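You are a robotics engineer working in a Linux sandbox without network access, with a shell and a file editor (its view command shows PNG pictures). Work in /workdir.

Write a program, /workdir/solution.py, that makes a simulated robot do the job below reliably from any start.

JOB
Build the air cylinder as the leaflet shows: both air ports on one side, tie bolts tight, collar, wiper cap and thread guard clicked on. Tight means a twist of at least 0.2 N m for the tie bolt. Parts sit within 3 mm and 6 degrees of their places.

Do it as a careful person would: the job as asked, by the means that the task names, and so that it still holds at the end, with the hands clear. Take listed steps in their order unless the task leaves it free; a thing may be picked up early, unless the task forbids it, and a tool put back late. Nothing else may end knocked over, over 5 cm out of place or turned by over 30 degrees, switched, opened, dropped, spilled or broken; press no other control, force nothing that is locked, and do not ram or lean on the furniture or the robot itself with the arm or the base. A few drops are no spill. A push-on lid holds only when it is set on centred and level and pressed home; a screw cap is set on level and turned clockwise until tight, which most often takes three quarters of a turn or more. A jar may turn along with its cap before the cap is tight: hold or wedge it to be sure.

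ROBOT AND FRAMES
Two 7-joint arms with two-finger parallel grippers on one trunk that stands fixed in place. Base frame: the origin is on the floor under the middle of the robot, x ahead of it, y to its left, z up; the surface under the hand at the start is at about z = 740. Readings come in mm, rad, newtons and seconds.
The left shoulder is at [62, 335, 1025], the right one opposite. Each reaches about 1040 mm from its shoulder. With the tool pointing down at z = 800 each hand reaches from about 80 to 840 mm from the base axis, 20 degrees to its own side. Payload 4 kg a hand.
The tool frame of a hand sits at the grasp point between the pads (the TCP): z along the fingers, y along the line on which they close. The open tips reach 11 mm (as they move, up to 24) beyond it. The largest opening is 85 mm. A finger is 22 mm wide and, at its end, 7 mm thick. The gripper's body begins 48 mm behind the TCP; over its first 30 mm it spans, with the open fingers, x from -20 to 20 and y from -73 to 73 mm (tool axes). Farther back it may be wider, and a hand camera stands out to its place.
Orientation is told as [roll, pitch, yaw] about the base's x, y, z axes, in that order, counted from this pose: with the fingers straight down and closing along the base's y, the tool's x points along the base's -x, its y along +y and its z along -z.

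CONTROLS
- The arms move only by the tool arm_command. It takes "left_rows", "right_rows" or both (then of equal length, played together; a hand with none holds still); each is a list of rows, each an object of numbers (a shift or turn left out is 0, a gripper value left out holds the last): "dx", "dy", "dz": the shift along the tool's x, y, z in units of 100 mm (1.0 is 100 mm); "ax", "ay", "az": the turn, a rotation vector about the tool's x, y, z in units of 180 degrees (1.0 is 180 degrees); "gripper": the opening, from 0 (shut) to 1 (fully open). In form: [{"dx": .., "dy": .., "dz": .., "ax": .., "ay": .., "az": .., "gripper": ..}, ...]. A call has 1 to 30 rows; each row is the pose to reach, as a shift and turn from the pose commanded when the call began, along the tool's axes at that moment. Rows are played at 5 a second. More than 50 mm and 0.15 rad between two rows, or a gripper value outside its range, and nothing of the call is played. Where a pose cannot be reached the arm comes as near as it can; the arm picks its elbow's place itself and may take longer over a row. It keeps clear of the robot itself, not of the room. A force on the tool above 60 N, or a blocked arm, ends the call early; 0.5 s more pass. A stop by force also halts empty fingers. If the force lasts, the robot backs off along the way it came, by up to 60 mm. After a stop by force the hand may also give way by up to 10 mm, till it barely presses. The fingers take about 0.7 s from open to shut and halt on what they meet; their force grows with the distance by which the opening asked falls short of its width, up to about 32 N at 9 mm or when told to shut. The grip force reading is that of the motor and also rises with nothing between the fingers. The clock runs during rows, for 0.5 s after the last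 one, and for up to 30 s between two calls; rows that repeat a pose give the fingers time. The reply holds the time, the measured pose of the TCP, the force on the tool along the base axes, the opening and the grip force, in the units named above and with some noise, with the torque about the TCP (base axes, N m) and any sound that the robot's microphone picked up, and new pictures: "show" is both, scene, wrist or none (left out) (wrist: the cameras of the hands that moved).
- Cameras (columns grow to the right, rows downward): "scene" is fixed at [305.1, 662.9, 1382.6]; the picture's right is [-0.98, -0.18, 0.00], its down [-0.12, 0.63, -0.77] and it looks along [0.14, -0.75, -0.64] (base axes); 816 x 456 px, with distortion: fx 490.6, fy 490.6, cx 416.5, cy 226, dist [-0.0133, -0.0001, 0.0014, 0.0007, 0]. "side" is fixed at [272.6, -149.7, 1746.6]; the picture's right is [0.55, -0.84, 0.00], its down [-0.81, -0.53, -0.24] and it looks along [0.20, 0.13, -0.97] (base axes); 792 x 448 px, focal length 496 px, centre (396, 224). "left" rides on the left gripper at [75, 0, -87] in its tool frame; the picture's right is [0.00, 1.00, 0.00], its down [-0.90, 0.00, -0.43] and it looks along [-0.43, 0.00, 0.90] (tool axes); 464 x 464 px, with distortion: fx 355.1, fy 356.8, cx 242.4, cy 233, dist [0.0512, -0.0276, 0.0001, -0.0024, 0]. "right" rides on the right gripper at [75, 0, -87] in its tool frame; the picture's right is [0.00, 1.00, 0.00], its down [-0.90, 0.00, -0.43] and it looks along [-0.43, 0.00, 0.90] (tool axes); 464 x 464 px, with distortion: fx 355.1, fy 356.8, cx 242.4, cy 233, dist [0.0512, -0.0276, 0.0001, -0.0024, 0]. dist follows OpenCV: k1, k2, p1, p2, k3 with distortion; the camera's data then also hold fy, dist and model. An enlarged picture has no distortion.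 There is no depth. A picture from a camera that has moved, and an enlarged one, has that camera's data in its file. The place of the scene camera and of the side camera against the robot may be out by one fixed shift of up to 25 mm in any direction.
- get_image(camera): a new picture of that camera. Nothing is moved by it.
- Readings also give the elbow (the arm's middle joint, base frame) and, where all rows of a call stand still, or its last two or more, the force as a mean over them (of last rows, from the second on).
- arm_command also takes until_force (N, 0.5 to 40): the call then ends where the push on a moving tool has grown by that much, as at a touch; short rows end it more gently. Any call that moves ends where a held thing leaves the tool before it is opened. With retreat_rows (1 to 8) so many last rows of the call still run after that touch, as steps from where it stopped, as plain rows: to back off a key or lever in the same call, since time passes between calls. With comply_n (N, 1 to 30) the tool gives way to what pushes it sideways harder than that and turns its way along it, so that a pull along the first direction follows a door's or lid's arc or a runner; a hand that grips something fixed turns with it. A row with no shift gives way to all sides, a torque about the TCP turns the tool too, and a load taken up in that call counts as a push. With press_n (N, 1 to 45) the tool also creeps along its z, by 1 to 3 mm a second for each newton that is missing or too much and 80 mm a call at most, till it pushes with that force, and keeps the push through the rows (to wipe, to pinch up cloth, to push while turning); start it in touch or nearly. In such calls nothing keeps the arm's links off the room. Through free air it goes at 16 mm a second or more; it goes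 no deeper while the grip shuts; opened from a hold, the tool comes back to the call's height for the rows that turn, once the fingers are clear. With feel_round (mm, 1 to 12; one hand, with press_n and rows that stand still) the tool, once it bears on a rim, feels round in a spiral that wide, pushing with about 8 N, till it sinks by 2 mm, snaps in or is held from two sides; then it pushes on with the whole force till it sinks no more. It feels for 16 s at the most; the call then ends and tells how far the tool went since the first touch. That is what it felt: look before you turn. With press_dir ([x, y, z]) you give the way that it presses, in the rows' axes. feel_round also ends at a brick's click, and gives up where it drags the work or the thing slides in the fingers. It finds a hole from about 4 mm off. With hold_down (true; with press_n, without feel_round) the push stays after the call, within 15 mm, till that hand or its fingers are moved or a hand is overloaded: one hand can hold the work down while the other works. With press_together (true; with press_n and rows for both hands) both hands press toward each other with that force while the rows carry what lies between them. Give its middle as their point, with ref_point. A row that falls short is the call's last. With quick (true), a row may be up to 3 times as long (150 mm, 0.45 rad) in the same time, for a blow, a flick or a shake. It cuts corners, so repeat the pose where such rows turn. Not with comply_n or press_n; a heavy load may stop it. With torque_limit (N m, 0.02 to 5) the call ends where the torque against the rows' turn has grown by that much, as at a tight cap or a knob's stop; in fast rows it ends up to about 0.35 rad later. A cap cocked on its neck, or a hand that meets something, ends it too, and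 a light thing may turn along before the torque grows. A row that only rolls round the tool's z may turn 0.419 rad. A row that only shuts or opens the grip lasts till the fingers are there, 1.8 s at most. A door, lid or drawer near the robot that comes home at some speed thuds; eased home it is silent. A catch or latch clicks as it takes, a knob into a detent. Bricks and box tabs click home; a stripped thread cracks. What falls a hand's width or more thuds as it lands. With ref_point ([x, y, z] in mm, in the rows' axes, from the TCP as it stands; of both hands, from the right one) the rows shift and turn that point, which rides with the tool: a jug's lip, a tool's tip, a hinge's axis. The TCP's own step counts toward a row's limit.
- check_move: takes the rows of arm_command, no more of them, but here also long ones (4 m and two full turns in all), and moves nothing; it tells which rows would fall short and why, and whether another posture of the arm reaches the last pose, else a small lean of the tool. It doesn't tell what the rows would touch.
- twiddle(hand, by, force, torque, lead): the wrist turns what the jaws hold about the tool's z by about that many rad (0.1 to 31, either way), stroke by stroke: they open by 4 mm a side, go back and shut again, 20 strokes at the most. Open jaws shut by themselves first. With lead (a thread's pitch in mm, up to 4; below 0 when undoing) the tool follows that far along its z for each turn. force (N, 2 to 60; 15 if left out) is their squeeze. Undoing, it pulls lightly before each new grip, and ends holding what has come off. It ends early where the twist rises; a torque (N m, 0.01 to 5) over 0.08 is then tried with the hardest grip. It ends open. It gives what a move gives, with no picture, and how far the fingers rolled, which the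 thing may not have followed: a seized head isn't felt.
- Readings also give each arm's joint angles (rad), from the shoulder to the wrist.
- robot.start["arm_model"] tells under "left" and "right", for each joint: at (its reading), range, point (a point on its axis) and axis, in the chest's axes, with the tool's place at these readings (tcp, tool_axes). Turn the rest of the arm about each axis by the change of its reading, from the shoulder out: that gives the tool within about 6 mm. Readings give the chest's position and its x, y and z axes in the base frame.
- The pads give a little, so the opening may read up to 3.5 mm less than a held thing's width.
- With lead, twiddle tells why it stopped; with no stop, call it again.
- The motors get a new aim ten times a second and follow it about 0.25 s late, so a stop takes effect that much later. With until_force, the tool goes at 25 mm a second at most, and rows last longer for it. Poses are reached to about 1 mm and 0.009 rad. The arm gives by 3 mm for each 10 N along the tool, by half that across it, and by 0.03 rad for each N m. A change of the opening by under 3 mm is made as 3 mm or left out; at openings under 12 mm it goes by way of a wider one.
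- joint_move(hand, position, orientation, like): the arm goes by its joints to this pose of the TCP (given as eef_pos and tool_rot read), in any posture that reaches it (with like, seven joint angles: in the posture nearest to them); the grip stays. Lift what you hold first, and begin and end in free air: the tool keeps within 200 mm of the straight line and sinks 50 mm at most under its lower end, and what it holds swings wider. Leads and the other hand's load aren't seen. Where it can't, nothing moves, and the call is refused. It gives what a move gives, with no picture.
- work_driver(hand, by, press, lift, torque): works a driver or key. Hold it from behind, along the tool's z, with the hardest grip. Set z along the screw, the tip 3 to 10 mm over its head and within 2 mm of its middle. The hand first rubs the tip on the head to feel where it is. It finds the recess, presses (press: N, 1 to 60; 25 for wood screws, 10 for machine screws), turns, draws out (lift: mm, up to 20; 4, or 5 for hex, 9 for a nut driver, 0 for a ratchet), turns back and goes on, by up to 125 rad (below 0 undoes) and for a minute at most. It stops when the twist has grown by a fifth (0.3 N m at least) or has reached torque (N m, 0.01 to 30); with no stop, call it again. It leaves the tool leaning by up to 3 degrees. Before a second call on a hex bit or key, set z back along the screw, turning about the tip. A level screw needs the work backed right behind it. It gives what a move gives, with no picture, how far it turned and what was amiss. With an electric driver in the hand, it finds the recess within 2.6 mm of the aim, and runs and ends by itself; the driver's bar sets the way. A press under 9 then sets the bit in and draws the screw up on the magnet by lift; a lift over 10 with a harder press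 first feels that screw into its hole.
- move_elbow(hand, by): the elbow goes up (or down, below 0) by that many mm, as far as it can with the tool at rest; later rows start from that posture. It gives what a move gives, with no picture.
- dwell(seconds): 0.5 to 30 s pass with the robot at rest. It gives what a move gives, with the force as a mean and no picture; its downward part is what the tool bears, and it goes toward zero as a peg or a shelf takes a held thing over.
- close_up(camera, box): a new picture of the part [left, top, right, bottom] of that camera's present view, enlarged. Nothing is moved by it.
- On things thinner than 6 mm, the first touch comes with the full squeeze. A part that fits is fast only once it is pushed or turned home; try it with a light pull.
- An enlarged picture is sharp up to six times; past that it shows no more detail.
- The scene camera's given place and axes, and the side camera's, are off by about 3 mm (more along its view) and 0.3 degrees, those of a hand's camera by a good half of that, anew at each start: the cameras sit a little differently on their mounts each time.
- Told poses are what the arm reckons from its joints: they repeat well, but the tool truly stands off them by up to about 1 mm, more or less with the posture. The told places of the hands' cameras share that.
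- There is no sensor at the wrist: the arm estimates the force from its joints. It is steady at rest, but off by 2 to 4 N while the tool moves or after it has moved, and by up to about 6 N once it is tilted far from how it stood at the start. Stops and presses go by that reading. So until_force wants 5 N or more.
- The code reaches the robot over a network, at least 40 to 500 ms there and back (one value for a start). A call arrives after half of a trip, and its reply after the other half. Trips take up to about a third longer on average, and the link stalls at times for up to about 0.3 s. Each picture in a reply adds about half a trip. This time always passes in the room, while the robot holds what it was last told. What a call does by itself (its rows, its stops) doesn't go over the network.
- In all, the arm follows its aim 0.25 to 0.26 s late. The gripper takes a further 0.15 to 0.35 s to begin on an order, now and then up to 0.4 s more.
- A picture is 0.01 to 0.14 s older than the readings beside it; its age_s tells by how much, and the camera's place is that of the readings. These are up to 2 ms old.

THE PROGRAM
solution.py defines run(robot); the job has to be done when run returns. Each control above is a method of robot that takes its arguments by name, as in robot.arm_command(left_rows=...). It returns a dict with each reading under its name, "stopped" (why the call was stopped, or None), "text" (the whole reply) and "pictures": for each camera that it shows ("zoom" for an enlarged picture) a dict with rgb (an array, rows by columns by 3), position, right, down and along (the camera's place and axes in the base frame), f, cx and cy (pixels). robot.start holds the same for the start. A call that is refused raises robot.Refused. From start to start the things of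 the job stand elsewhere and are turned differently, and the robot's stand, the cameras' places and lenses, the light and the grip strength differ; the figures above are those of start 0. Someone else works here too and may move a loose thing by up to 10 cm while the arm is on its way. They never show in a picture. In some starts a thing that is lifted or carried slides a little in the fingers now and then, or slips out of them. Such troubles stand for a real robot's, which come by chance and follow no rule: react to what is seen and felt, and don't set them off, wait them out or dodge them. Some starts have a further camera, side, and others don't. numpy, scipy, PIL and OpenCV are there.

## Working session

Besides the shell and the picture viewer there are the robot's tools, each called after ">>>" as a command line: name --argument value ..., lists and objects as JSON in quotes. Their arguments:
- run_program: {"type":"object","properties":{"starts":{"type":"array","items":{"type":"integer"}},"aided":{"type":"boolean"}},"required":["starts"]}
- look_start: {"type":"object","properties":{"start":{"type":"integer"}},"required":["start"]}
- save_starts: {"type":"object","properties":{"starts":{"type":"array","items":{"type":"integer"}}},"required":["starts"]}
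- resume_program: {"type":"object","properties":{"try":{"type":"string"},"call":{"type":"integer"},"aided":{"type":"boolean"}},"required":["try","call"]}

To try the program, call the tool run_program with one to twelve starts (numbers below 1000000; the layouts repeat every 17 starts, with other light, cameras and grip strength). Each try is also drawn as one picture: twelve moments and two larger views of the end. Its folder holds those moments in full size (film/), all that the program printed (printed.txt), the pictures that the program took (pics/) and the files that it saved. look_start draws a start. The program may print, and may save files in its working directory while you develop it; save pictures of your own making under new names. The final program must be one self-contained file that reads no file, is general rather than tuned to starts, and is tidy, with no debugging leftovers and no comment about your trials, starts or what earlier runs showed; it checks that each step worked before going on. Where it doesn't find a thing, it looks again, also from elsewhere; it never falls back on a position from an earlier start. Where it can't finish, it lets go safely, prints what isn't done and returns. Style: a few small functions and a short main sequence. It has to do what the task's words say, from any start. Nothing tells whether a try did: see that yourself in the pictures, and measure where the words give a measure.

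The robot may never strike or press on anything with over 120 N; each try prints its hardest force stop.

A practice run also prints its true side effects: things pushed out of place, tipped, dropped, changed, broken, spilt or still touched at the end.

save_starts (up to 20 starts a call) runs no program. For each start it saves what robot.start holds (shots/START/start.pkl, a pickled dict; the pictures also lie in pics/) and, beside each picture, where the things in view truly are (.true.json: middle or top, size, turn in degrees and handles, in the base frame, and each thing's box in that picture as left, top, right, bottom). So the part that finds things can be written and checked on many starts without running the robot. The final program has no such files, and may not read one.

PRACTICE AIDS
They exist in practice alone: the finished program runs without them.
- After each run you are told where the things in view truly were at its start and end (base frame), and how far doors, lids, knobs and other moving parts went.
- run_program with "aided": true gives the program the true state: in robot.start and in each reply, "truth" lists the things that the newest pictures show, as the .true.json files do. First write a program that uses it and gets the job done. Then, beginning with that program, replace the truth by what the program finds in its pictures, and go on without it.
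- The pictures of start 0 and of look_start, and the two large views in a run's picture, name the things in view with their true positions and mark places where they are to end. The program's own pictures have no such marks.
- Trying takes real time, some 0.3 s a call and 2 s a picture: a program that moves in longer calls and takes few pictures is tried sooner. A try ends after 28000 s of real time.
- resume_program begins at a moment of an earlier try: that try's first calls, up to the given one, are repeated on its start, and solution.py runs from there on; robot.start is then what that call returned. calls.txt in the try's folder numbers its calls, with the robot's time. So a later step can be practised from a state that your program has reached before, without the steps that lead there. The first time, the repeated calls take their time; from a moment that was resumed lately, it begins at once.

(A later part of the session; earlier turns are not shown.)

```bash
cd /workdir; cat src/e_arm.py src/f_plan.py
```

```text
# ---------------------------------------------------------------- the arms

CAMERA = np.array([75.0, 0.0, -87.0])
OPTICS = np.array([[0, 1, 0], [-0.9024, 0, -0.431], [-0.431, 0, 0.9024]])  # the camera's right, down and along
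UPPER_ARM, FOREARM, WRIST, EASY_REACH = 420.8, 314.3, 309.5, 722
SHOULDER_TORQUE = 33.8  # N m, the most that leaves enough for lifting
OPEN = 85


def tip(opening):
    """How far the finger tips stand beyond the TCP."""
    return np.sqrt(57.15 ** 2 - (opening / 2 - 5.5) ** 2) - 32.25


def gripper(opening, end, step=np.inf, inset=0):
    """Solids of the hand in the tool frame, with the finger tips at `end`."""
    w = opening / 2
    finger = ((11, w + inset, w + 8, end - 14, end), (11, w + inset, w + 13, end - 38, end - 14), (18, w + inset, w + 30, -48, end - 36),
              (18, 42, 50 + 0.55 * w, -66, -48), (18, 42, 66 + 0.17 * w, -96, -66))
    body = ((-20, 20), (-42, 42), (-103, -48)), ((-55, -27), (-18, 18), (-121, -85)), ((65, 99), (-15, 15), (-119, -85))
    wrist = box((30, 77), (-48, 48), (-165, -140), 2 * step), np.vstack([circle(r, z) for r, z in (
        (38, -103), (38, -140), (46, -170), (46, -220), (50, -290), (50, -360))])
    return ([box((-x, x), (side * a, side * b), (low, high), step) for x, a, b, low, high in finger for side in (-1, 1)]
            + [box(*spans, step) for spans in body] + list(wrist))


class Arm:
    """An arm with its gripper and camera.

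    `load` is the part that it holds, in the tool frame, at the opening `hold`;
    `source` is that part as it lay, with the pose in which it was gripped.
    """

    def __init__(self, robot, hand):
        self.robot, self.hand, side = robot, hand, 1 if hand == 'left' else -1
        self.shoulder = robot.start['chest position'] + np.array([60, 330 * side, 0])
        self.rest, self.other_rest = np.array([240, 330 * side, 1120]), np.array([240, -330 * side, 1120])
        self.signs = np.array([-side, 1, side, 1, side, 1, side])
        self.lens, self.correction, self.grey = robot.start['pictures'][hand], np.zeros(6), None
        self.load, self.hold, self.source, self.sounds, self.mishaps, self.mount = None, 0, None, '', [], LEVEL
        self.read(robot.start)
        self.mount = self.poses(self.joints[None])[1][0].T @ self.R

    def read(self, reply, aim=None):
        """Takes in a reply. `aim` is the pose that was commanded, and is kept unless the tool has not got there."""
        self.at = np.array(reply[self.hand + '_eef_pos'])
        self.R = Rotation.from_euler('xyz', reply[self.hand + '_tool_rot']).as_matrix() @ DOWN
        self.aim = aim if aim and not reply['stopped'] and np.linalg.norm(aim[0] - self.at) < 2.5 else (self.at, self.R)
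        self.joints, self.width = reply[self.hand + '_joint angles'] * self.signs, reply[self.hand + '_width']
        self.sounds += str(reply.get('heard', ''))
        if self.load and self.width < self.hold - 4:
            name = self.load.name
            self.grip(min(self.hold + 8, OPEN))
            raise Trouble(f'the {name} slipped out of the fingers')
        return reply['stopped'] or ''

    def poses(self, joints):
        """The tool poses for rows of joint angles."""
        upper = Rotation.from_euler('ZYZ', joints[:, :3])
        fore = upper * Rotation.from_euler('Y', joints[:, 3:4])
        R = (fore * Rotation.from_euler('ZYZ', joints[:, 4:])).as_matrix() @ self.mount
        return self.shoulder + UPPER_ARM * upper.apply(UP) + FOREARM * fore.apply(UP) + WRIST * R[..., 2], R

    def posture(self, at, R):
        """The joint angles, elbow up, for one tool pose or for many."""
        d = at - WRIST * R[..., 2] - self.shoulder
        elbow = np.arccos(np.clip(((d * d).sum(-1) - UPPER_ARM ** 2 - FOREARM ** 2) / (2 * UPPER_ARM * FOREARM), -1, 1))
        swing = np.arctan2(d[..., 1], d[..., 0])
        lift = np.arctan2(gap(d, 0), d[..., 2]) - np.arctan2(FOREARM * np.sin(elbow), UPPER_ARM + FOREARM * np.cos(elbow))
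        fore = Rotation.from_euler('ZY', np.stack([swing, lift + elbow], -1))
        wrist = (fore.inv() * Rotation.from_matrix(R @ self.mount.T)).as_euler('ZYZ')
        return np.concatenate([np.stack([swing, lift, 0 * lift, elbow], -1), wrist], -1)

    def elbow(self, at, R):
        return self.shoulder + UPPER_ARM * Rotation.from_euler('ZY', self.posture(at, R)[..., :2]).apply(UP)

    def strain(self, at, R, weight=0):
        """Zero for a comfortable pose, more near the arm's limits and where it has had a mishap, infinite beyond the limits."""
        elbow, twist, bend, roll = np.moveaxis(abs(self.posture(at, R)[..., 3:]), -1, 0)
        wrist = at - WRIST * R[..., 2]
        apart = np.minimum(gap(at, self.other_rest), gap(wrist, self.other_rest))
        torque = (30.6 * gap(wrist, self.shoulder) + (10 + weight) * gap(at, self.shoulder)) / 1000
        room = np.array([elbow - 0.25, 2.5 - elbow, (2.8 - twist) / 3, (bend - 0.25) / 1.5, 1.97 - bend, (2.8 - roll) / 1.5,
                         apart / 300 - 0.7, (SHOULDER_TORQUE - torque) / 5])
        mishaps = sum((gap(at, place) < 40) & ((R * axes).sum((-2, -1)) > 2.85) for place, axes in self.mishaps)
        return np.where(room.min(0) > 0, 2 * np.maximum(0, 0.4 - room).sum(0) + mishaps, np.inf)

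    def mishap(self, text):
        """A trouble that may be due to the present pose, which is less liked from now on."""
        self.mishaps.append((self.at, self.R))
        return Trouble(text)

    def within_reach(self, at, R):
        """The orientation tipped, wrist toward the shoulder, until the arm reaches the place in it."""
        for _ in range(2):
            d = at - WRIST * R[..., 2] - self.shoulder
            axis, excess = np.cross(R[..., 2], unit(d)), np.linalg.norm(d, axis=-1) - EASY_REACH
            R = turn(axis * np.clip(excess / WRIST / (axis * axis).sum(-1), 0, 0.5)[..., None]) @ R
        return R

    def play(self, path, opening=None, **options):
        """Runs through tool poses, and returns why it stopped early, if it did."""
        for first in range(0, len(path), 30):
            rows, (start, axes) = [], self.aim
            for at, R in path[first:first + 30]:
                shift, spin = (at - start) @ axes / 100, Rotation.from_matrix(axes.T @ R).as_rotvec() / np.pi
                rows.append(dict(zip(('dx', 'dy', 'dz', 'ax', 'ay', 'az'), [*shift.tolist(), *spin.tolist()])))
            if opening is not None:
                rows[0]['gripper'] = min(float(opening) / OPEN, 1.0)
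            reply = self.robot.arm_command(**{self.hand + '_rows': rows}, **options)
            stopped = self.read(reply, (at, R))
            if stopped:
                return stopped
        return ''

    def move(self, at, R=None, step=40, touch=None, opening=None):
        """Goes straight to a pose. With `touch` (N) it stops on contact, and tells whether it did."""
        R = self.aim[1] if R is None else R
        for _ in range(4):
            start, axes = self.aim
            spin = Rotation.from_matrix(R @ axes.T).as_rotvec()
            n = int(max(np.linalg.norm(at - start) / step, np.linalg.norm(spin) / 0.14)) + 1
            path = [(start + (at - start) * k / n, turn(spin * k / n) @ axes) for k in [*range(1, n + 1), n]]
            stopped = self.play(path, opening, **({'until_force': touch} if touch else {}))
            if touch and 'force' in stopped:
                return True
            if stopped and 'held thing' not in stopped:
                raise self.mishap(stopped)
            short = np.linalg.norm(at - self.at)
            if not stopped and (short < 2.5 or touch and short < 6):
                return short >= 2.5 and touch < 10
        raise self.mishap(f'the {self.hand} hand falls short of its goal')

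    def jump(self, at, R, joints, splits=2):
        """Goes to a pose by the joints, in stages if the swing is too wide to be made at once."""
        try:
            stopped = self.read(self.robot.joint_move(
                hand=self.hand, position=at.tolist(), like=(joints * self.signs).tolist(),
                orientation=Rotation.from_matrix(R @ DOWN).as_euler('xyz').tolist()), (at, R))
        except self.robot.Refused:
            if not splits:
                raise
            half = (self.joints + joints) / 2
            self.jump(*(pose[0] for pose in self.poses(half[None])), half, splits - 1)
            return self.jump(at, R, joints, splits - 1)
        if stopped and 'held thing' not in stopped:
            raise self.mishap(stopped)
        if stopped:
            self.jump(at, R, joints)

    def rise(self, height):
        self.move(self.aim[0] + height * UP, step=8)

    def grip(self, opening):
        self.load = None
        self.play([self.aim] * 4, opening)

    def press(self, force, **options):
        """Pushes straight down with a steady force."""
        self.play([self.aim] * 9, press_n=force, press_dir=(-UP @ self.R).tolist(), **options)
        self.aim = self.at, self.R

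    def carry(self, part):
        """Takes note of where the held part is."""
        self.load = Part(part.name, (part.at - self.at) @ self.R, self.R.T @ part.Q)

    def held(self):
        return Part(self.load.name, self.at + self.R @ self.load.at, self.R @ self.load.Q)

    def solids(self):
        return [self.at + solid @ self.R.T for solid in gripper(self.width, tip(self.width) + 1)[:11]]

    def picture(self):
        return View(self.robot.get_image(camera=self.hand)['pictures'][self.hand], self.correction).hide_hand(self.solids())

    def zoom(self, points, margin):
        """An enlarged picture of these points and of so many mm round them."""
        d = ((points - self.at) @ self.R - CAMERA) @ OPTICS.T
        scale, side = self.lens['f'] / d[:, 2:].clip(20), len(self.lens['rgb']) - 1
        uv = [self.lens['cx'], self.lens['cy']] + scale * d[:, :2]
        low, high = (uv - margin * scale).min(0).clip(0, side), (uv + margin * scale).max(0).clip(0, side)
        size = int(max(side / 6, *(high - low)))
        left, top = ((low + high - size) / 2).clip(0, side - size).astype(int).tolist()
        reply = self.robot.close_up(camera=self.hand, box=[left, top, left + size, top + size])
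        return View(reply['pictures']['zoom'], self.correction, self.grey).hide_hand(self.solids())


# ---------------------------------------------------------------- planning

@dataclass(frozen=True)
class Recipe:
    """How a part is held and set in. Heights count from its underside."""
    width: float            # between the pads while it is held
    tips: float = 1         # height of the finger tips
    aim: float = 0          # how far above its seat it is brought before it is let go
    slop: float = 2         # how much higher than that it may come to rest
    free: float = 0         # the height on the cylinder from which it may be left to slide down
    squeeze: float = 0      # the opening that is asked for to hold it
    lean: float = 0.6       # the most that the hand may lean
    sides: tuple = ()       # heights at which it may also be held from the side
    inside: float = 0       # for a soft ring that is held by its bore: the opening at which the fingers are free in it
    weight: float = 0       # N
    clicks: bool = False


GRIP_ON_KNOB = 153
RECIPES = {
    'base': Recipe(80, 15, lean=0.75, weight=12),
    'barrel seal': Recipe(31, 0.5, aim=3, slop=8, squeeze=35, lean=0, inside=26),
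    'bumper ring': Recipe(31, aim=6.5, squeeze=31, lean=0.45),
    'piston rod': Recipe(16, 131, aim=-4, slop=14, sides=(110, 85), weight=4),
    'piston seal': Recipe(48.8, free=84, lean=0.75),
    'guide ring': Recipe(48.8, free=84, lean=0.75),
    'magnet ring': Recipe(47, free=84, lean=0.75),
    'piston disc': Recipe(48.3, free=180),
    'collar': Recipe(28, aim=2, free=180, clicks=True),
    'barrel': Recipe(57, 79, free=58, sides=(70,)),
    'stepped seal': Recipe(20.6, 0.5, aim=3.5, slop=6, squeeze=24.6, lean=0, inside=17.6),
    'head': Recipe(34, 28, aim=-2, slop=5, lean=0.45, weight=4.5),
    'tie bolt': Recipe(24.8, 141, aim=-2, slop=8, sides=(GRIP_ON_KNOB,)),
    'guide bush': Recipe(23.2, 18, aim=-2, slop=4.5, sides=(22,)),
    'wiper cap': Recipe(32.4, 2, aim=5, slop=6, clicks=True),
    'thread guard': Recipe(19, 4, aim=8, slop=6, clicks=True),
}
ELBOW_ROOM = 115  # kept between the elbow and the wall on the right
CRUISE = 960  # things are carried above this height
SPINS = np.radians(np.arange(0, 360, 15))


def spread(name):
    """The opening with which a part is approached and let go."""
    recipe = RECIPES[name]
    return recipe.inside or min(OPEN, max(recipe.width, 2 * SHAPES[name].face[1] * (recipe.tips < 2)) + 14)


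@lru_cache(None)
def cloud(opening, width):
    """Points on the hand, and for each the clearance that it should keep below itself."""
    P = np.vstack(gripper(opening, tip(width), 8, 3))
    return P, 0.15 * (tip(width) - P[:, 2])


def upright_grasp(name, lean, tips, width):
    """A part in the frame of a hand that leans over it, with the fingers' lowest corner at height `tips`.

    The part's axis runs through the middle of what the pads cover of it.
    """
    R, side, slope = tool(0, lean), np.copysign(1, lean), np.tan(abs(lean)) + 1e-9
    depth = 0.6 * min(SHAPES[name].height - tips, 20)
    inward = (min(depth / slope, 22 / np.cos(lean) - depth * slope) - depth * slope) / 2
    return Part(name, (R @ [11 * side, 0, tip(width)] + [side * inward, 0, -tips]) @ R, R.T)


def grasps(name, recipe):
    """The ways to hold a part. One that is pressed on while it is held needs a nearly upright hand."""
    most = 0.15 if recipe.clicks and not recipe.free else recipe.lean
    found = [upright_grasp(name, lean, recipe.tips, recipe.width)
             for lean in (0, 0.07, -0.07, 0.15, -0.15, 0.3, -0.3, 0.45, -0.45, 0.6, -0.6, 0.75, -0.75) if abs(lean) <= most]
    for height, lean, side in product(recipe.sides * (most > 0.15), (0.58, 0.8, 1.05, 1.3, 1.57, 1.85, 2.1), (-1, 1)):
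        R = tool(0, side * lean)
        found.append(Part(name, np.array([0, 0, tip(recipe.width) - 7]) - height * UP @ R, R.T))
    return found


def shows_tip(grasp):
    """Whether the camera sees the far end of a bolt that is held like this, past its knob."""
    end, knob = (unit(grasp.point([0, 0, height]) - CAMERA) for height in (0, GRIP_ON_KNOB))
    return end @ OPTICS[2] > 0.87 and end @ knob < np.cos(0.2)


def tool_pose(grasp, part, spin=LEVEL):
    """Where the tool is while it has this grasp on the part, for one spin about the part's axis or for many."""
    R = part.Q @ spin @ grasp.Q.T
    return part.at - R @ grasp.at, R


def placed(points, at, R):
    return at[..., None, :] + points @ np.swapaxes(R, -1, -2)


def way_up(arm, at, R, points, floor):
    """Poses that take the points straight up above `floor`, tipped where the arm's reach ends."""
    height = np.maximum(floor - placed(points, at, R)[..., 2].min(-1), 0)[..., None]
    return [(at + share * height * UP, arm.within_reach(at + share * height * UP, R)) for share in (0.25, 0.5, 0.75, 1)]


def effort(arm, relief, at, R, hand, lift=0, load=None):
    """The cost of working at each of these tool poses, of rising from it by `lift`, and of the way on up."""
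    weight = RECIPES[load.name].weight if load else 0
    cost = 1.5 * np.arccos(np.clip(-R[:, 2, 2], -1, 1)) + arm.strain(at, R, weight) + arm.strain(at + lift * UP, R, weight)
    cost += relief.crowding(arm.elbow(at, R)[:, None] - [0, ELBOW_ROOM, 0])
    k = np.isfinite(cost)
    if k.any():
        points = np.vstack([hand[0][::2], *(load.solids() if load else [])])
        way = way_up(arm, (at + lift * UP)[k], R[k], points, CRUISE)
        crowding = relief.crowding(placed(hand[0], at[k], R[k]), hand[1])
        for stop, tipped in way:
            angle = np.linalg.norm(tipped[..., 2] - R[k, :, 2], axis=1)
            if angle.max() > 0.01:
                crowding = np.maximum(crowding, np.where(angle > 0.01, relief.crowding(placed(points, stop, tipped)), 0))
        cost[k] += crowding + angle + arm.strain(stop, tipped) / 2
    return cost


def clearing(part):
    """How far above the grasp the hand looks at a part, which is also how far it first lifts it."""
    return max(50, part.shape.height - RECIPES[part.name].tips + 25) if tilt(part.Q) < 0.2 else 70


@dataclass
class Plan:
    cost: float
    arm: Arm = None
    grasp: Part = None
    spin: np.ndarray = None  # about the part's axis, between its pose in the grasp and its goal
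    rise: float = 0          # how far above its aim the part is let go, for the hand to stay off the rod


def plan_carry(cell, part, goal, entry, recipe):
    """The cheapest way to carry a part to `goal`, coming down from the height `entry`."""
    bench, hand = cell.bench, cloud(spread(part.name), recipe.width)
    spins = np.array([rz(a) for a in ((0, np.pi) if part.name == 'base' else SPINS)])
    around, beside = bench.relief([part]), bench.relief([part] + bench.flush_with(goal))
    best, aim = Plan(np.inf), goal.raised(max(recipe.aim, 0))
    for arm, grasp in product(cell.arms, [grasp for grasp in grasps(part.name, recipe) if goal.gauge is not KNOB or shows_tip(grasp)]):
        take = effort(arm, around, *tool_pose(grasp, part, spins), hand, clearing(part), grasp)
        if take.min() >= best.cost:
            continue
        at, R = tool_pose(grasp, aim, spins)
        rises = beside.rises(placed(hand[0][hand[0][:, 2] < -47], at, R)).clip(0)[..., None] * bool(recipe.free)
        rise, clear = rises[3], np.minimum(rises[-1], rises[3] + 20)
        put = effort(arm, beside, at + clear * UP, R, hand, np.maximum(entry + 12 - aim.at[2] - clear, 0), grasp)
        put += (0.01 * rise + 8 * (rise > max(TABLE + recipe.free - aim.at[2], 0)))[:, 0]
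        i, j = [(take + put).argmin()] * 2 if part.shape.plate else (take.argmin(), put.argmin())
        cost = take[i] + put[j] + cell.change_over(arm)
        if cost < best.cost:
            best = Plan(cost, arm, Part(part.name, grasp.at, grasp.Q @ spins[i].T), spins[j] @ spins[i].T, rise[j, 0])
    return best


def plan_look(cell, arms, target, yaws, leans, distances):
    """The cost, the arm and the tool pose of the best view of a point."""
    choices = list(product(yaws, leans, distances))
    R = np.array([tool(yaw, lean) for yaw, lean, _ in choices])
    at = np.array([target - Rk @ (CAMERA + distance * OPTICS[2]) for Rk, (_, _, distance) in zip(R, choices)])
    liking = np.array([abs(lean - leans[0]) * 5 + abs(distance - distances[0]) / 80 for _, lean, distance in choices])
    relief, eyes = cell.bench.relief(), at + R @ CAMERA
    in_way = Relief(cell.bench.beside(target)).rises(np.linspace(target, eyes, 40, axis=1)[:, 8:])[5] > 0
    costs = np.array([effort(arm, relief, at, R, cloud(OPEN, OPEN)) + liking + 4 * in_way + cell.change_over(arm) for arm in arms])
    i, k = np.unravel_index(costs.argmin(), costs.shape)
    return costs[i, k], arms[i], at[k], R[k]


def remoteness(cell, places):
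    """How far beyond the comfortable reach of both arms these places lie."""
    near, far = np.sort([gap(places, arm.shoulder) for arm in cell.arms], 0)
    return np.maximum(0, far - 620) + 3 * np.maximum(0, near - 610)


def free_spots(cell, part, Q):
    """Clear places on the table for a part in this orientation, the best first, with their costs."""
    places, relief, r = cell.bench.free_places(), cell.bench.relief([part]), 0.7 * part.shape.radius
    outline = np.vstack([box((-r, r), (-r, r), (0, part.shape.height), 14), *part.shape.hulls]) @ Q.T
    room = relief.room(places[:, None] + outline).min(1)
    costs = np.where(room > 8, 60 / room.clip(1, 70) + remoteness(cell, places) / 15 + gap(places, [450, 0, 0]) / 300, np.inf)
    spots, underside = [], (np.vstack(part.shape.hulls) @ Q.T)[:, 2].min()
    while len(spots) < 3 and np.isfinite(costs.min()):
        k = costs.argmin()
        spots.append((costs[k], Part(part.name, places[k] - underside * UP, Q)))
        costs[gap(places, places[k]) < 50] = np.inf
    return spots


def plan_aside(cell, part):
    """The cheapest way to carry a part to a clear place, and that place. A lying part may be turned round."""
    recipe, options = replace(RECIPES[part.name], aim=0, free=0, clicks=False), [(np.inf, Plan(np.inf), None)]
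    for k in range(4 if tilt(part.Q) > 0.2 else 1):
        for cost, goal in free_spots(cell, part, rz(k * np.pi / 2) @ part.Q):
            plan = plan_carry(cell, part, goal.raised(1), TABLE, recipe)
            options.append((cost + plan.cost + 3 * goal.Q[0, 2], plan, goal))
    return min(options, key=lambda t: t[0])[1:]
```

```bash
cd /workdir; cat src/g_moves.py
```

```text
# ---------------------------------------------------------------- moving and looking

class Cell:
    """The robot at its bench. One arm works at a time while the other one rests."""

    def __init__(self, robot):
        self.robot, self.bench = robot, Bench()
        self.arms = Arm(robot, 'left'), Arm(robot, 'right')
        self.faults = Trouble, robot.Refused
        self.witness = None  # the arm that last located the cylinder; the two arms reckon a little differently

    def change_over(self, arm):
        return 0.5 * (gap(arm.at, arm.rest) < 10)

    def park(self, but=None):
        for arm in self.arms[::-1]:
            if arm is not but and gap(arm.at, arm.rest) > 10:
                self.swing(arm, arm.rest, tool(np.pi), None if arm.load else OPEN)

    def travel(self, arm, at, R, opening=None):
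        self.park(but=arm)
        self.swing(arm, at, R, opening)

    def swing(self, arm, at, R, opening):
        """Goes up, across by the joints on a path that is clear, and carefully down to a pose."""
        relief = self.bench.relief()
        points = np.vstack([cloud(OPEN, 0)[0][::3], *(arm.load.solids() if arm.load else [])])

        def route(at, R, floor, inward):
            way = way_up(arm, at, R, points, floor)
            top, tipped = way[-1]
            inside = top + inward * unit(([400, 0, 0] - top) * [1, 1, 0])
            return (way[-1:] if np.allclose(tipped, R) else way) + [(inside, tipped)] * (inward > 0)

        for floor, inward in ((CRUISE, 0), (CRUISE + 40, 0), (CRUISE + 40, 60), (CRUISE + 80, 90)):
            for stop, tipped in route(*arm.aim, floor, inward):
                if np.linalg.norm(stop - arm.at) > 3:
                    arm.move(stop, tipped)
            *down, top = route(at, R, floor, inward)
            if relief.crowding(placed(points, *arm.poses(np.linspace(arm.joints, arm.posture(*top), 24)))).max() < 1:
                break
        arm.jump(*top, arm.posture(*top))
        for pose in down[::-1] + [(at, R)]:
            if arm.move(*pose, touch=12, opening=opening):
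                raise arm.mishap('something is in the way of the hand')


def survey(cell, count):
    """Pictures the bench from above with both hands. Returns the names of the parts that are not found.

    Surveys in a row are made from different places, and every other one trusts nothing that was found before.
    """
    R, views, shift = tool(np.pi, -0.445), [], ((0, 0), (-50, 60), (20, -50))[count % 3]
    cell.park()
    for arm, places in zip(cell.arms, (((450, 180), (700, 180), (450, -80)), ((700, -100), (720, -360), (450, -350)))):
        for place in places:
            at = np.append(np.add(place, shift), 1190) - R @ CAMERA
            cell.travel(arm, at, arm.within_reach(at, R), OPEN)
            views.append(arm.picture())
        arm.grey = np.median([view.grey for view in views[-3:]], 0)
    return cell.bench.update(views, afresh=count % 2)


def look(cell, arm, part, reach, play):
    """A close look at a part: its pose, how well that fits, and the picture."""
    view = arm.zoom(part.showpiece(), reach + 4)
    view.hide(cell.bench.in_front_of(part, part.point([0, 0, part.shape.face[2]])[2]))
    view.hide(arm.held().solids() if arm.load else [])
    at, Q, score = view.fit(part.gauge, part.at, part.Q, reach, play)
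    return Part(part.name, at, Q), score, view


def locate_cylinder(cell, arm):
    """Measures where the cylinder stands, if the arm's camera has enough of it in sight."""
    anchor = cell.bench.anchor()
    seen, score, view = look(cell, arm, anchor, 6, (2, 2, 0.4, 0, 0, 0.03))
    if view.in_sight(anchor) > 0.2:
        if score < 0.3:
            raise Trouble('the cylinder does not stand where it stood')
        cell.bench.shift_cylinder(anchor, seen.at, seen.Q)
        cell.witness = arm


def view_cylinder(cell, arms, target, yaws=SPINS):
    """Brings the camera of one of the arms to bear on a point of the cylinder, locates it, and returns that arm."""
    _, arm, at, R = plan_look(cell, arms, target, yaws, (0.3, 0.15, 0.45, 0), (210, 250, 290, 330))
    cell.travel(arm, at, R, OPEN)
    locate_cylinder(cell, arm)
    return arm


def calibrate(cell, arm):
    """Finds how the arm's camera truly sits on its mount, by looking at one part from four sides."""
    def plan(part):
        return [plan_look(cell, [arm], part.point([0, 0, part.shape.face[2]]), SPINS[6 * k:6 * k + 5], (0, 0.2, -0.2, -0.4),
                          np.array([0, 30, -30, 70]) + (190, 260)[k % 2]) for k in range(4)]

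    def misses(x):
        spots = []
        for picture, spot in sightings:
            told, true = View(picture), View(picture, x[:6])
            spots.append(true.eye + true.axes @ told.axes.T @ (spot - told.eye) - x[6:])
        return np.r_[np.ravel(spots) / 0.2, x[:3] / 2, x[3:6] / 0.25, (x[8] - part.point(mark)[2]) / 0.5]

    parts = [p for p in cell.bench.built + cell.bench.loose if p.name in ('base', 'head', 'piston disc', 'guide ring', 'magnet ring')]
    part = min(parts, key=lambda p: max(gap(p.at, arm.shoulder), 560) + 150 * (not p.shape.plate))
    mark, sightings, arm.correction = [0, 0, part.shape.face[2]], [], np.zeros(6)
    for cost, _, at, R in plan(part):
        if np.isfinite(cost):
            cell.travel(arm, at, R, OPEN)
            seen, score, view = look(cell, arm, part, 9, (3, 3, 3, 0.003, 0.003, 0.05))
            if score < 0.2:
                raise Trouble(f'the {part.name} is not where it was')
            sightings.append((view.told, seen.point(mark)))
    if len(sightings) < 3:
        raise Trouble(f'the {part.name} cannot be seen from enough sides')
    arm.correction = least_squares(misses, np.r_[np.zeros(6), sightings[0][1]]).x[:6]


def measure_load(arm):
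    """Measures how the held part sits in the fingers."""
    part = arm.held()
    soft = RECIPES[part.name].squeeze and not RECIPES[part.name].inside
    squash = arm.R @ np.diag([1, (arm.width / 2 + 0.4) / part.shape.radius if soft else 1, 1]) @ arm.R.T
    play = (1.5, 1, 1.5, 0, 0, 0) if part.gauge is KNOB else (1.5, 1, 1.5, 0.015, 0.05, 0.015)
    view = arm.zoom(part.showpiece(), 10)
    at, Q, score = view.fit(part.gauge, part.at, squash @ part.Q, 5, play, 4.5, arm.R)
    if score * (colour_match(view, Part(part.name, at, Q)) if RECIPES[part.name].squeeze else 0.4) < 0.1:
        raise Trouble(f'the {part.name} is not seen in the fingers')
    arm.carry(Part(part.name, at, Rotation.from_matrix(np.linalg.solve(squash, Q)).as_matrix()))
    if part.gauge is KNOB:
        measure_tip(arm)


def measure_tip(arm):
    """Measures where a held bolt points to. Its tip is seen against three backgrounds, so that their edges don't mislead."""
    home, layers = arm.aim[0], []
    for shift in (45, -45, 0):
        arm.move(home + shift * arm.R[:, 1])
        bolt = arm.held()
        view = arm.zoom(bolt.point([(0, 0, 0), (0, 0, 20)]), 20)
        layers.append(view.rgb)
    view.layers, knob = layers, bolt.point([0, 0, GRIP_ON_KNOB])
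    for shape, reach in ((bolt.shape, 15), (THREAD, 7)):
        end, score = view.search(shape, bolt.at, bolt.Q, reach, pivot=GRIP_ON_KNOB)
        bolt.Q = turn(np.cross(bolt.Q[:, 2], unit(knob - end))) @ bolt.Q
        bolt.at = knob - GRIP_ON_KNOB * bolt.Q[:, 2]
    if score < 0.2:
        raise Trouble('the tip of the bolt is not seen')
    arm.carry(bolt)


def pick(cell, part, plan):
    """Looks at a part once more from close by, grips it and lifts it."""
    arm, recipe, lift = plan.arm, RECIPES[part.name], clearing(part) * UP
    at, R = tool_pose(plan.grasp, part)
    cell.travel(arm, at + lift, R, spread(part.name))
    play = (2, 2, 0.3, 0, 0, 0.05 * bool(part.shape.plate)) if tilt(part.Q) < 0.01 else (2, 2, 1, 0.04, 0.04, 0.04)
    seen, score, view = look(cell, arm, part, 8, play)
    if score * colour_match(view, seen) < 0.12:
        raise Trouble(f'the {part.name} is not where it was')
    part.at, part.Q = seen.at, seen.Q
    at, R = tool_pose(plan.grasp, part)
    arm.move(at + lift - 10 * UP, R)
    if arm.move(at - 4 * bool(recipe.inside) * UP, step=4, touch=6) and arm.at[2] > at[2] + 2.5:
        raise arm.mishap(f'the fingers do not get down round the {part.name}')
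    arm.grip(recipe.squeeze)
    if abs(arm.width - max(recipe.width, recipe.squeeze)) > 2.5 + 0.06 * recipe.width:
        arm.grip(spread(part.name))
        raise arm.mishap(f'the fingers missed the {part.name}')
    cell.bench.remove(part)
    arm.carry(part)
    arm.hold, arm.source = arm.width, (part, arm.at, arm.R)
    arm.move(at + 20 * UP, step=5)
    arm.move(at + lift, step=15)


def lower(arm, height, slop):
    """Lowers the held part to a height, feeling for the hole if it meets a rim. Tells whether it got near enough."""
    for feel in (False,) if arm.load.name == 'tie bolt' else (False, True):
        if feel:
            arm.press(8, feel_round=4)
        arm.move(arm.aim[0] - max(arm.held().at[2] - height, 0) * UP, step=3, touch=6)
        if arm.held().at[2] < height + slop:
            return True
    return False


def put(cell, plan, goal, entry, recipe):
    """Lowers the held part from the height `entry` to the pose that `goal()` gives, and lets go of it."""
    arm, name = plan.arm, plan.arm.load.name

    def pose(height):
        return tool_pose(arm.load, goal().raised(height - goal().at[2]), plan.spin)

    cell.travel(arm, *pose(entry + 12))
    for _ in range(3):
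        measure_load(arm)
        if cell.bench.flush_with(goal()):
            locate_cylinder(cell, arm)
        aim = goal().at[2] + recipe.aim + plan.rise
        arm.move(*pose(max(entry, aim) + 5), step=15)
        if lower(arm, aim, recipe.slop + plan.rise / 2):
            break
        arm.rise(entry + 12 - arm.held().at[2])
    else:
        raise Trouble(f'the {name} does not go in')
    if recipe.clicks and not recipe.free:
        arm.press(25)
    arm.grip(spread(name))
    arm.rise(25)


def set_aside(cell, part, plan, goal):
    """Carries a part to another place on the table."""
    pick(cell, part, plan)
    put(cell, plan, lambda: goal, goal.at[2], replace(RECIPES[part.name], aim=-3, slop=8, free=0, clicks=False))
    cell.bench.add(goal)


def put_back(cell):
    """Returns whatever is held to where it was taken from, as it was gripped or else as it has been seen since."""
    for arm in cell.arms:
        if arm.load:
            part, *gripped = arm.source
            for at, R in (gripped, tool_pose(arm.load, part)):
                cell.travel(arm, at + clearing(part) * UP, R)
                if lower(arm, part.at[2] - 3, 12):
                    break
            arm.grip(spread(part.name))
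            cell.bench.add(part)
            arm.rise(25)
```

```bash
cd /workdir; cat src/h_job.py; cat dev.py; cat build.py; cat ed.py
```

```text
# ---------------------------------------------------------------- the job

# The steps of the leaflet: each part, and where it sits above the underside of the base.
STACK = (('barrel seal', 34), ('bumper ring', 40), ('piston rod', 24.5), ('piston seal', 53.7), ('guide ring', 63),
         ('magnet ring', 73), ('piston seal', 81), ('piston disc', 89.7), ('collar', 98), ('barrel', 38),
         ('stepped seal', 128), ('head', 131))
TOP = (('guide bush', 152), ('wiper cap', 169), ('thread guard', 185))
CROSSWISE = (0, 2, 1, 3)  # the corners of the head, in the order in which their bolts are worked on
BOLT_START = 30           # the height of a bolt's tip where its thread takes
RUN_DOWN = 33.5           # how far a bolt turns until it is about to bear on the head
TIGHT = 0.32              # N m
ATTEMPTS = 8


def seat(bench, name, height, corner=None):
    """The pose that a part is to have on the cylinder."""
    anchor = bench.anchor()
    place = np.zeros(3) if corner is None else rz(corner * np.pi / 2) @ HOLE
    return Part(name, np.append(anchor.point(place)[:2], bench.base.at[2] + height), anchor.Q)


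def inspect(cell, goal):
    """Looks for a part on the cylinder, at or above the pose that `goal()` gives. None if it is seen from neither of two sides."""
    face, yaws = goal().shape.face[2] * UP, SPINS
    for _ in range(2):
        arm = view_cylinder(cell, cell.arms, goal().at + face + 10 * UP, yaws)
        home = goal()
        view = arm.zoom(np.vstack([home.showpiece(), home.raised(45).showpiece()]), 6)
        view.hide(cell.bench.in_front_of(None, (home.at + face)[2]))
        found = [judge(view, home.raised(h), 0.7) for h in np.arange(-3, 48, 1.5)]
        if max(score for score, _ in found) < 0.25 and home.shape.height < 15:
            found += [judge(view, Part(home.name, home.at + h * UP, rz(a) @ ry(slope)), 2.5)
                      for h, a, slope in product(np.arange(1, 48, 3), SPINS[::3], (0.15, 0.3))]
        score, part = max(found, key=lambda t: t[0])
        if score > 0.18:
            return Part(part.name, *view.fit(part.gauge, part.at, part.Q, 1, (0.4, 0.4, 2, 0.03, 0.03, 0.03))[:2])
        yaws = yaws[np.cos(yaws - heading(arm.R @ DOWN)) < 0.4]


def seated(part, goal):
    twist = abs(heading(part.Q @ goal.Q.T)) if part.shape.plate else 0
    return abs(part.at[2] - goal.at[2]) < 3 and tilt(part.Q) < 0.08 and twist < 0.022


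def press_home(cell, part, home, force):
    """Pushes a part down with the tips of the fingers, which straddle the rod; one of them meets its high side."""
    opening, top = 2 * part.shape.face[0] + 2.3, part.shape.height
    above = part.at[2] - home.at[2] + 20
    hand, spins = cloud(opening + 10, opening), np.array([rz(a) for a in SPINS])
    relief, options = cell.bench.relief(cell.bench.flush_with(part)), []
    for arm, lean in product(cell.arms, (0, 0.3, -0.3, 0.56, -0.56, 0.7, -0.7)):
        R = spins @ tool(0, lean)
        at = home.at + top * UP - R @ [11 * np.sign(lean), 0, tip(opening)]
        costs = effort(arm, relief, at, R, hand, above) + cell.change_over(arm) + 20 * abs(spins[..., 0] @ part.Q[:, 2])
        options.append((costs.min(), arm, at[costs.argmin()], R[costs.argmin()]))
    cost, arm, at, R = min(options, key=lambda t: t[0])
    if np.isfinite(cost):
        cell.travel(arm, at + above * UP, R, opening + 11)
        arm.grip(opening)
        arm.move(at - 3 * UP, step=3, touch=6)
        arm.press(force)
        arm.rise(15)
        arm.grip(opening + 11)


def fetch(cell, goal, astray=None):
    """Carries a loose part to the cylinder, by way of a place on the table if one arm can't.

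    `astray` is a part that sits badly on the cylinder, and is to be set on anew.
    """
    bench, name = cell.bench, goal().name
    entry = max(s[:, 2].max() for part in bench.built for s in part.solids())
    if not astray and sum(part.name == name for part in bench.loose + bench.built) < PLAIN_FIRST.count(name):
        raise Trouble(f'a {name} is not found')

    def best():
        parts = [astray] if astray else [part for part in bench.loose if part.name == name]
        return min(((plan_carry(cell, part, goal(), entry, RECIPES[name]), part) for part in parts), key=lambda t: t[0].cost)

    plan, part = best()
    if not astray and plan.cost > 8:
        detour, spot = plan_aside(cell, part)
        if detour.cost < plan.cost - 6:
            set_aside(cell, part, detour, spot)
            plan, part = best()
    if plan.arm is None:
        raise Trouble(f'no arm can bring the {name} to the cylinder')
    if cell.witness is not plan.arm:
        view_cylinder(cell, [plan.arm], bench.anchor().point([0, 0, 40]))
    pick(cell, part, plan)
    put(cell, plan, goal, entry, RECIPES[name])


def mount(cell, attempt, name, height, corner=None):
    """Sets one part in its place and checks that it sits there."""
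    def goal():
        return seat(cell.bench, name, height, corner)

    def unclicked():
        return RECIPES[name].clicks and attempt < 3 and not any('snap' in arm.sounds for arm in cell.arms)

    part = inspect(cell, goal) if attempt else None
    if part is None or attempt % 2 == 0 and not seated(part, goal()):
        for arm in cell.arms:
            arm.sounds = ''
        fetch(cell, goal, part)
        part = inspect(cell, goal)
    if part and (unclicked() or not seated(part, goal())) and name != 'tie bolt':
        press_home(cell, part, goal(), min(25 + 5 * attempt, 40))
        part = inspect(cell, goal)
    if part is None:
        raise Trouble(f'the {name} is not seen on the cylinder')
    if not seated(part, goal()) or unclicked():
        raise Trouble(f'the {name} is not home')
    cell.bench.built.append(Part(name, goal().at, rz(heading(part.Q))))


def screw(cell, bolt, angle):
    """Turns a bolt clockwise by `angle`, or until it is tight. Returns how far it went and whether it is tight."""
    grasp, spins = upright_grasp('tie bolt', 0, 151, 24.8), np.array([rz(a) for a in SPINS])
    at, R = tool_pose(grasp, bolt, spins)
    relief = cell.bench.relief([bolt] + cell.bench.flush_with(bolt))
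    costs = np.array([effort(arm, relief, at, R, cloud(38, 24.6), 30) + arm.strain(at, rz(1.3) @ R) + arm.strain(at, rz(-1.3) @ R)
                      + cell.change_over(arm) for arm in cell.arms])
    i, k = np.unravel_index(costs.argmin(), costs.shape)
    arm = cell.arms[i]
    cell.travel(arm, at[k] + 30 * UP, R[k], 38)
    locate_cylinder(cell, arm)
    if arm.move(tool_pose(grasp, bolt)[0], step=4, touch=6):
        raise arm.mishap('the fingers do not get down round the knob')
    turned, stopped = 0, ''
    while angle - turned > 0.2 and not stopped:
        reply = cell.robot.twiddle(hand=arm.hand, by=float(min(angle - turned, 31)), force=25, torque=TIGHT, lead=1)
        turned, stopped = turned + reply['fingers rolled'], arm.read(reply)
        bolt.at = bolt.at - reply['fingers rolled'] / (2 * np.pi) * UP
    arm.rise(25)
    return turned, 'torque' in stopped


def tighten(cell, attempt):
    """Runs the bolts down, then goes round them crosswise until none of them gives any more."""
    bolts = [part for part in cell.bench.built if part.name == 'tie bolt']
    for bolt in bolts:
        left = RUN_DOWN - (cell.bench.base.at[2] + BOLT_START - bolt.at[2]) * 2 * np.pi
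        if left > 1:
            screw(cell, bolt, left)
    for _ in range(8):
        results = [screw(cell, bolt, 2.5) for bolt in bolts]
        if all(tight and turned < 1 for turned, tight in results):
            return
    raise Trouble('the bolts do not get tight')


def get_ready(cell, attempt):
    """Finds the parts, calibrates the cameras, and brings the base within reach of both arms if it is far off."""
    for arm in cell.arms:
        arm.read(cell.robot.move_elbow(hand=arm.hand, by=100))
    missing = survey(cell, attempt)
    if missing:
        raise Trouble('not found: ' + ', '.join(missing))
    for arm in cell.arms[::-1]:
        if not arm.correction.any():
            calibrate(cell, arm)
    base = cell.bench.base
    if remoteness(cell, base.at) > 80:
        plan, spot = plan_aside(cell, base)
        if plan.arm and remoteness(cell, spot.at) < remoteness(cell, base.at) - 50:
            set_aside(cell, base, plan, spot)


def persist(cell, task, *args):
    """Carries out a task. After a trouble it empties the hand, looks the bench over, and tries again."""
    for attempt in range(ATTEMPTS):
        try:
            put_back(cell)
            if attempt and task is not get_ready:
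                survey(cell, attempt - 1)
            return task(cell, attempt, *args)
        except cell.faults as fault:
            print(f'Trouble: {fault}')
    raise Trouble('it went wrong too often')


def leave(cell):
    """Lets go of whatever is held, and takes the hands clear."""
    try:
        put_back(cell)
        cell.park()
    except cell.faults as fault:
        print(f'The hands could not be parked: {fault}')


def run(robot):
    cell = Cell(robot)
    steps = [('find the parts', get_ready)]
    steps += [(f'mount the {name}', mount, name, height) for name, height in STACK]
    steps += [(f'set in tie bolt {k + 1}', mount, 'tie bolt', BOLT_START, corner) for k, corner in enumerate(CROSSWISE)]
    steps += [('tighten the tie bolts', tighten)]
    steps += [(f'mount the {name}', mount, name, height) for name, height in TOP]
    try:
        while steps:
            persist(cell, *steps[0][1:])
            steps.pop(0)
        print('The cylinder is assembled.')
    except Trouble:
        print('Not done: ' + '; '.join(step[0] for step in steps))
    leave(cell)


# ================= development only
import time as _time, pickle as _pickle, base64 as _b64, traceback as _tb, os as _os
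np.set_printoptions(precision=2, suppress=True, linewidth=250)
_LOG = open('log.txt', 'w'); _S = dict(calls=0, t=0, depth=0)
def log(*a): print(*a, file=_LOG, flush=True)
def _deg(Q): return np.degrees([-Q[1, 2], Q[0, 2], heading(Q)]).round(1)
class _Robot:
    def __init__(s, r): s.r = r; s.start = r.start; s.Refused = r.Refused
    def __getattr__(s, name):
        def call(**kw):
            _S['calls'] += 1
            try: r = getattr(s.r, name)(**kw)
            except s.r.Refused as e:
                log(f"  #{_S['calls']} {name} REFUSED {e}"); raise
            _S.setdefault('replies', {})[_S['calls']] = (name, {k: ({c: {x: y for x, y in p.items() if x != 'rgb'} for c, p in v.items()} if k == 'pictures' else v) for k, v in r.items()})
            _S['t'] = r.get('t', _S['t']); h = kw.get('hand') or kw.get('camera') or ('left' if 'left_rows' in kw else 'right')
            if name in ('close_up', 'get_image'): log(f"  #{_S['calls']} {name} {h}")
            else:
                extra = ' '.join(f'{k}={kw[k]}' for k in ('until_force', 'press_n', 'by') if k in kw)
                log(f"  #{_S['calls']} {name[:5]} {h[0]} t{r['t']} n{len(kw.get(h + '_rows', []))} {extra} p{r[h + '_eef_pos']} F{r[h + '_force']} w{r[h + '_width']}",
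                    *([f"rolled {r['fingers rolled']}"] if 'fingers rolled' in r else []), *(['STOP ' + r['stopped'][:70]] if r['stopped'] else []), *([f"HEARD {r['heard']}"] if r.get('heard') else []))
            return r
        return call
_read = Arm.read
def _read2(self, reply, aim=None):
    old = getattr(self, 'aim', None)
    try: return _read(self, reply, aim)
    finally:
        if aim and old and not reply['stopped']: _S.setdefault('errs', []).append((np.linalg.norm(aim[0] - old[0]), *(self.at - aim[0]), *Rotation.from_matrix(self.R @ aim[1].T).as_rotvec()))
        if 'short' in reply['text'] or 'not reach' in reply['text']: log('   TEXT', [l for l in reply['text'].split('\n') if 'short' in l])
Arm.read = _read2
_fit = View.fit
def _fit2(self, shape, at, Q, *a, **k):
    r = _fit(self, shape, at, Q, *a, **k); name = ([n for n in SHAPES if SHAPES[n] is shape] + ['tie bolt'])[0]; p = Part(name, r[0], r[1])
    try: extra = f'col {colour_match(self, p):.2f} vis {self.in_sight(p):.2f}'
    except Exception: extra = ''
    log(f"    fit {name} {r[0]} moved {r[0] - at} rot {_deg(r[1])} score {r[2]:.2f} {extra}")
    _S.setdefault('fits', []).append((_S['calls'], name, at, Q, r[0], r[1], r[2], self.eye, self.axes, self.grey, np.packbits(self.hidden)))
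    return r
View.fit = _fit2
_search = View.search
def _search2(self, shape, at, Q, reach, pivot=np.inf):
    r = _search(self, shape, at, Q, reach, pivot)
    if pivot < 1000:
        log(f'    tip search {reach} moved {r[0] - at} score {r[1]:.2f}')
        if reach < 10: _S.setdefault('fits', []).append((_S['calls'], 'tip', at, Q, r[0], Q, r[1], self.eye, self.axes, self.grey, np.packbits(self.hidden)))
    return r
View.search = _search2
def _wrap(name, show):
    f = globals()[name]
    def g(*a, **k):
        log(f'>> {name}', show(*a, **k)); r = f(*a, **k)
        if name in ('inspect',): log(f'<< {name}', r and (r.at - a[1]().at, _deg(r.Q @ a[1]().Q.T)))
        if name in ('survey',):
            log('<< survey missing', r, 'rack', a[0].bench.rack[0], '; '.join(f'{p.name} {p.at.round()} {tilt(p.Q):.2f}' for p in a[0].bench.built + a[0].bench.loose))
        if name == 'calibrate': log('<< cal', a[1].correction)
        if name == 'measure_load': log('<< load', a[0].load.at, 'world tilt', _deg(a[0].held().Q))
        if name == 'measure_tip': log('<< tip', a[0].held().at, _S.get('last_search'))
        if name == 'screw': log('<< screw', r)
        return r
    globals()[name] = g
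def _lean(plan, part): return round(float(np.arccos(-tool_pose(plan.grasp, part)[1][2, 2])), 2)
_wrap('pick', lambda c, part, plan: f'{part.name} {part.at} {plan.arm.hand} cost {plan.cost:.1f} lean {_lean(plan, part)} rise {plan.rise:.0f}')
_wrap('put', lambda c, plan, goal, entry, r: f'goal {goal().at} entry {entry:.0f}')
for _n in ('inspect', 'survey', 'calibrate', 'measure_load', 'measure_tip', 'screw', 'press_home', 'set_aside'): _wrap(_n, lambda *a, **k: '')
_persist = persist
def _dump(cell):
    b = cell.bench; P = lambda L: [(p.name, p.at.tolist(), p.Q.tolist()) for p in L]
    return dict(rack=[x.tolist() for x in b.rack], leaflet=[x.tolist() for x in b.leaflet], loose=P(b.loose), built=P(b.built),
                arms=[(a.correction.tolist(), a.grey.tolist(), a.mount.tolist(), {k: a.lens[k] for k in ('f', 'cx', 'cy')}) for a in cell.arms])
def persist(cell, task, *args):
    _S['step'] = _S.get('step', -1) + 1
    if RESUME and _S['step'] < RESUME['step']: return
    if RESUME and _S['step'] == RESUME['step']:
        b = cell.bench; P = lambda L: [Part(n, np.array(a), np.array(Q)) for n, a, Q in L]
        b.rack, b.leaflet = [tuple(map(np.array, RESUME[k])) for k in ('rack', 'leaflet')]; b.loose, b.built = P(RESUME['loose']), P(RESUME['built'])
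        for a, (c, g, m, l) in zip(cell.arms, RESUME['arms']): a.correction, a.grey, a.mount = np.array(c), np.array(g), np.array(m)
    log(f"==== step {_S['step']} {task.__name__} {args} call {_S['calls']} t {_S['t']} real {_time.time() - _S['t0']:.0f}")
    if cell.bench.rack: _S.setdefault('states', {})[_S['step']] = dict(_dump(cell), step=_S['step'], call=_S['calls'])
    if _S['step'] > LAST: raise Trouble('stop')
    if task is tighten and SKIP: return
    return _persist(cell, task, *args)
_print = print
def print(*a, **k):
    if 'file' not in k: log('!!', *a); _print(f"[{_S.get('step')}#{_S['calls']}]", str(a[0])[:90])
    else: _print(*a, **k)
_run = run
_judge = judge
def judge(view, part, reach):
    r = _judge(view, part, reach)
    if reach in (0.7, 2.5) and _S.get('judged') is not None: _S['judged'].append((r[0], r[1], view))
    return r
_inspect = inspect
def inspect(cell, goal):
    _S['judged'] = []; r = _inspect(cell, goal)
    judged, _S['judged'] = _S['judged'], None
    if judged:
        s, p, v = max(judged, key=lambda t: t[0]); log(f'   judged {s:.2f} dz {p.at[2] - goal().at[2]:.1f} col {colour_match(v, p):.2f} vis {v.in_sight(p):.2f}')
        if r is None: _S.setdefault('fits', []).append((_S['calls'], p.name, goal().at, p.Q, p.at, p.Q, s, v.eye, v.axes, v.grey, np.packbits(v.hidden)))
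    return r
def run(robot):
    _S['t0'] = _time.time()
    if RESUME:
        _S['calls'] = RESUME['call']
        robot.start['pictures'] = {h: dict(RESUME['arms'][i][3], rgb=np.zeros((464, 464, 3))) for i, h in enumerate(('left', 'right'))}
    try: _run(_Robot(robot))
    except Exception:
        log(_tb.format_exc()); _print(_tb.format_exc()[-500:])
    _pickle.dump({k: _S.get(k) for k in ('fits', 'states', 'errs', 'replies')}, open('dev.pkl', 'wb'))
    import resource; _print('MB', resource.getrusage(resource.RUSAGE_SELF).ru_maxrss // 1024, 't', _S['t'], 'real', round(_time.time() - _S['t0']), 'calls', _S['calls'])
# usage: build.py [final] [skip] [last=N] [resume=runs/dir:step]
import sys,glob,pickle
a=dict((x.split('=')+[1])[:2] for x in sys.argv[1:])
s=''.join(open(f).read() for f in sorted(glob.glob('/workdir/src/*.py')))
if 'final' not in a:
    res=None
    if 'resume' in a:
        d,k=a['resume'].split(':'); res=pickle.load(open(d+'/dev.pkl','rb'))['states'][int(k)]; print('resume at call',res['call'])
    s+=f"\n\nSKIP={'skip' in a}; LAST={a.get('last',99)}; RESUME={res!r}\n"+open('/workdir/dev.py').read()
    if 'extra' in a: s+=open(a['extra']).read()
compile(s,'solution.py','exec'); open('/workdir/solution.py','w').write(s); print(len(s.split('\n')),'lines')
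def sub(p,a,b,n=1):
    s=open(p).read(); assert a in s,(p,a); open(p,'w').write(s.replace(a,b) if n==0 else s.replace(a,b,n))
def between(p,a,b,new):
    s=open(p).read(); i=s.index(a); j=s.index(b,i) if b else len(s); open(p,'w').write(s[:i]+new+s[j:])
A_,B_,C_,D_,E_,F_,G_,H_=['/workdir/src/'+n for n in ('a_geometry.py','b_view.py','c_find.py','d_bench.py','e_arm.py','f_plan.py','g_moves.py','h_job.py')]
```

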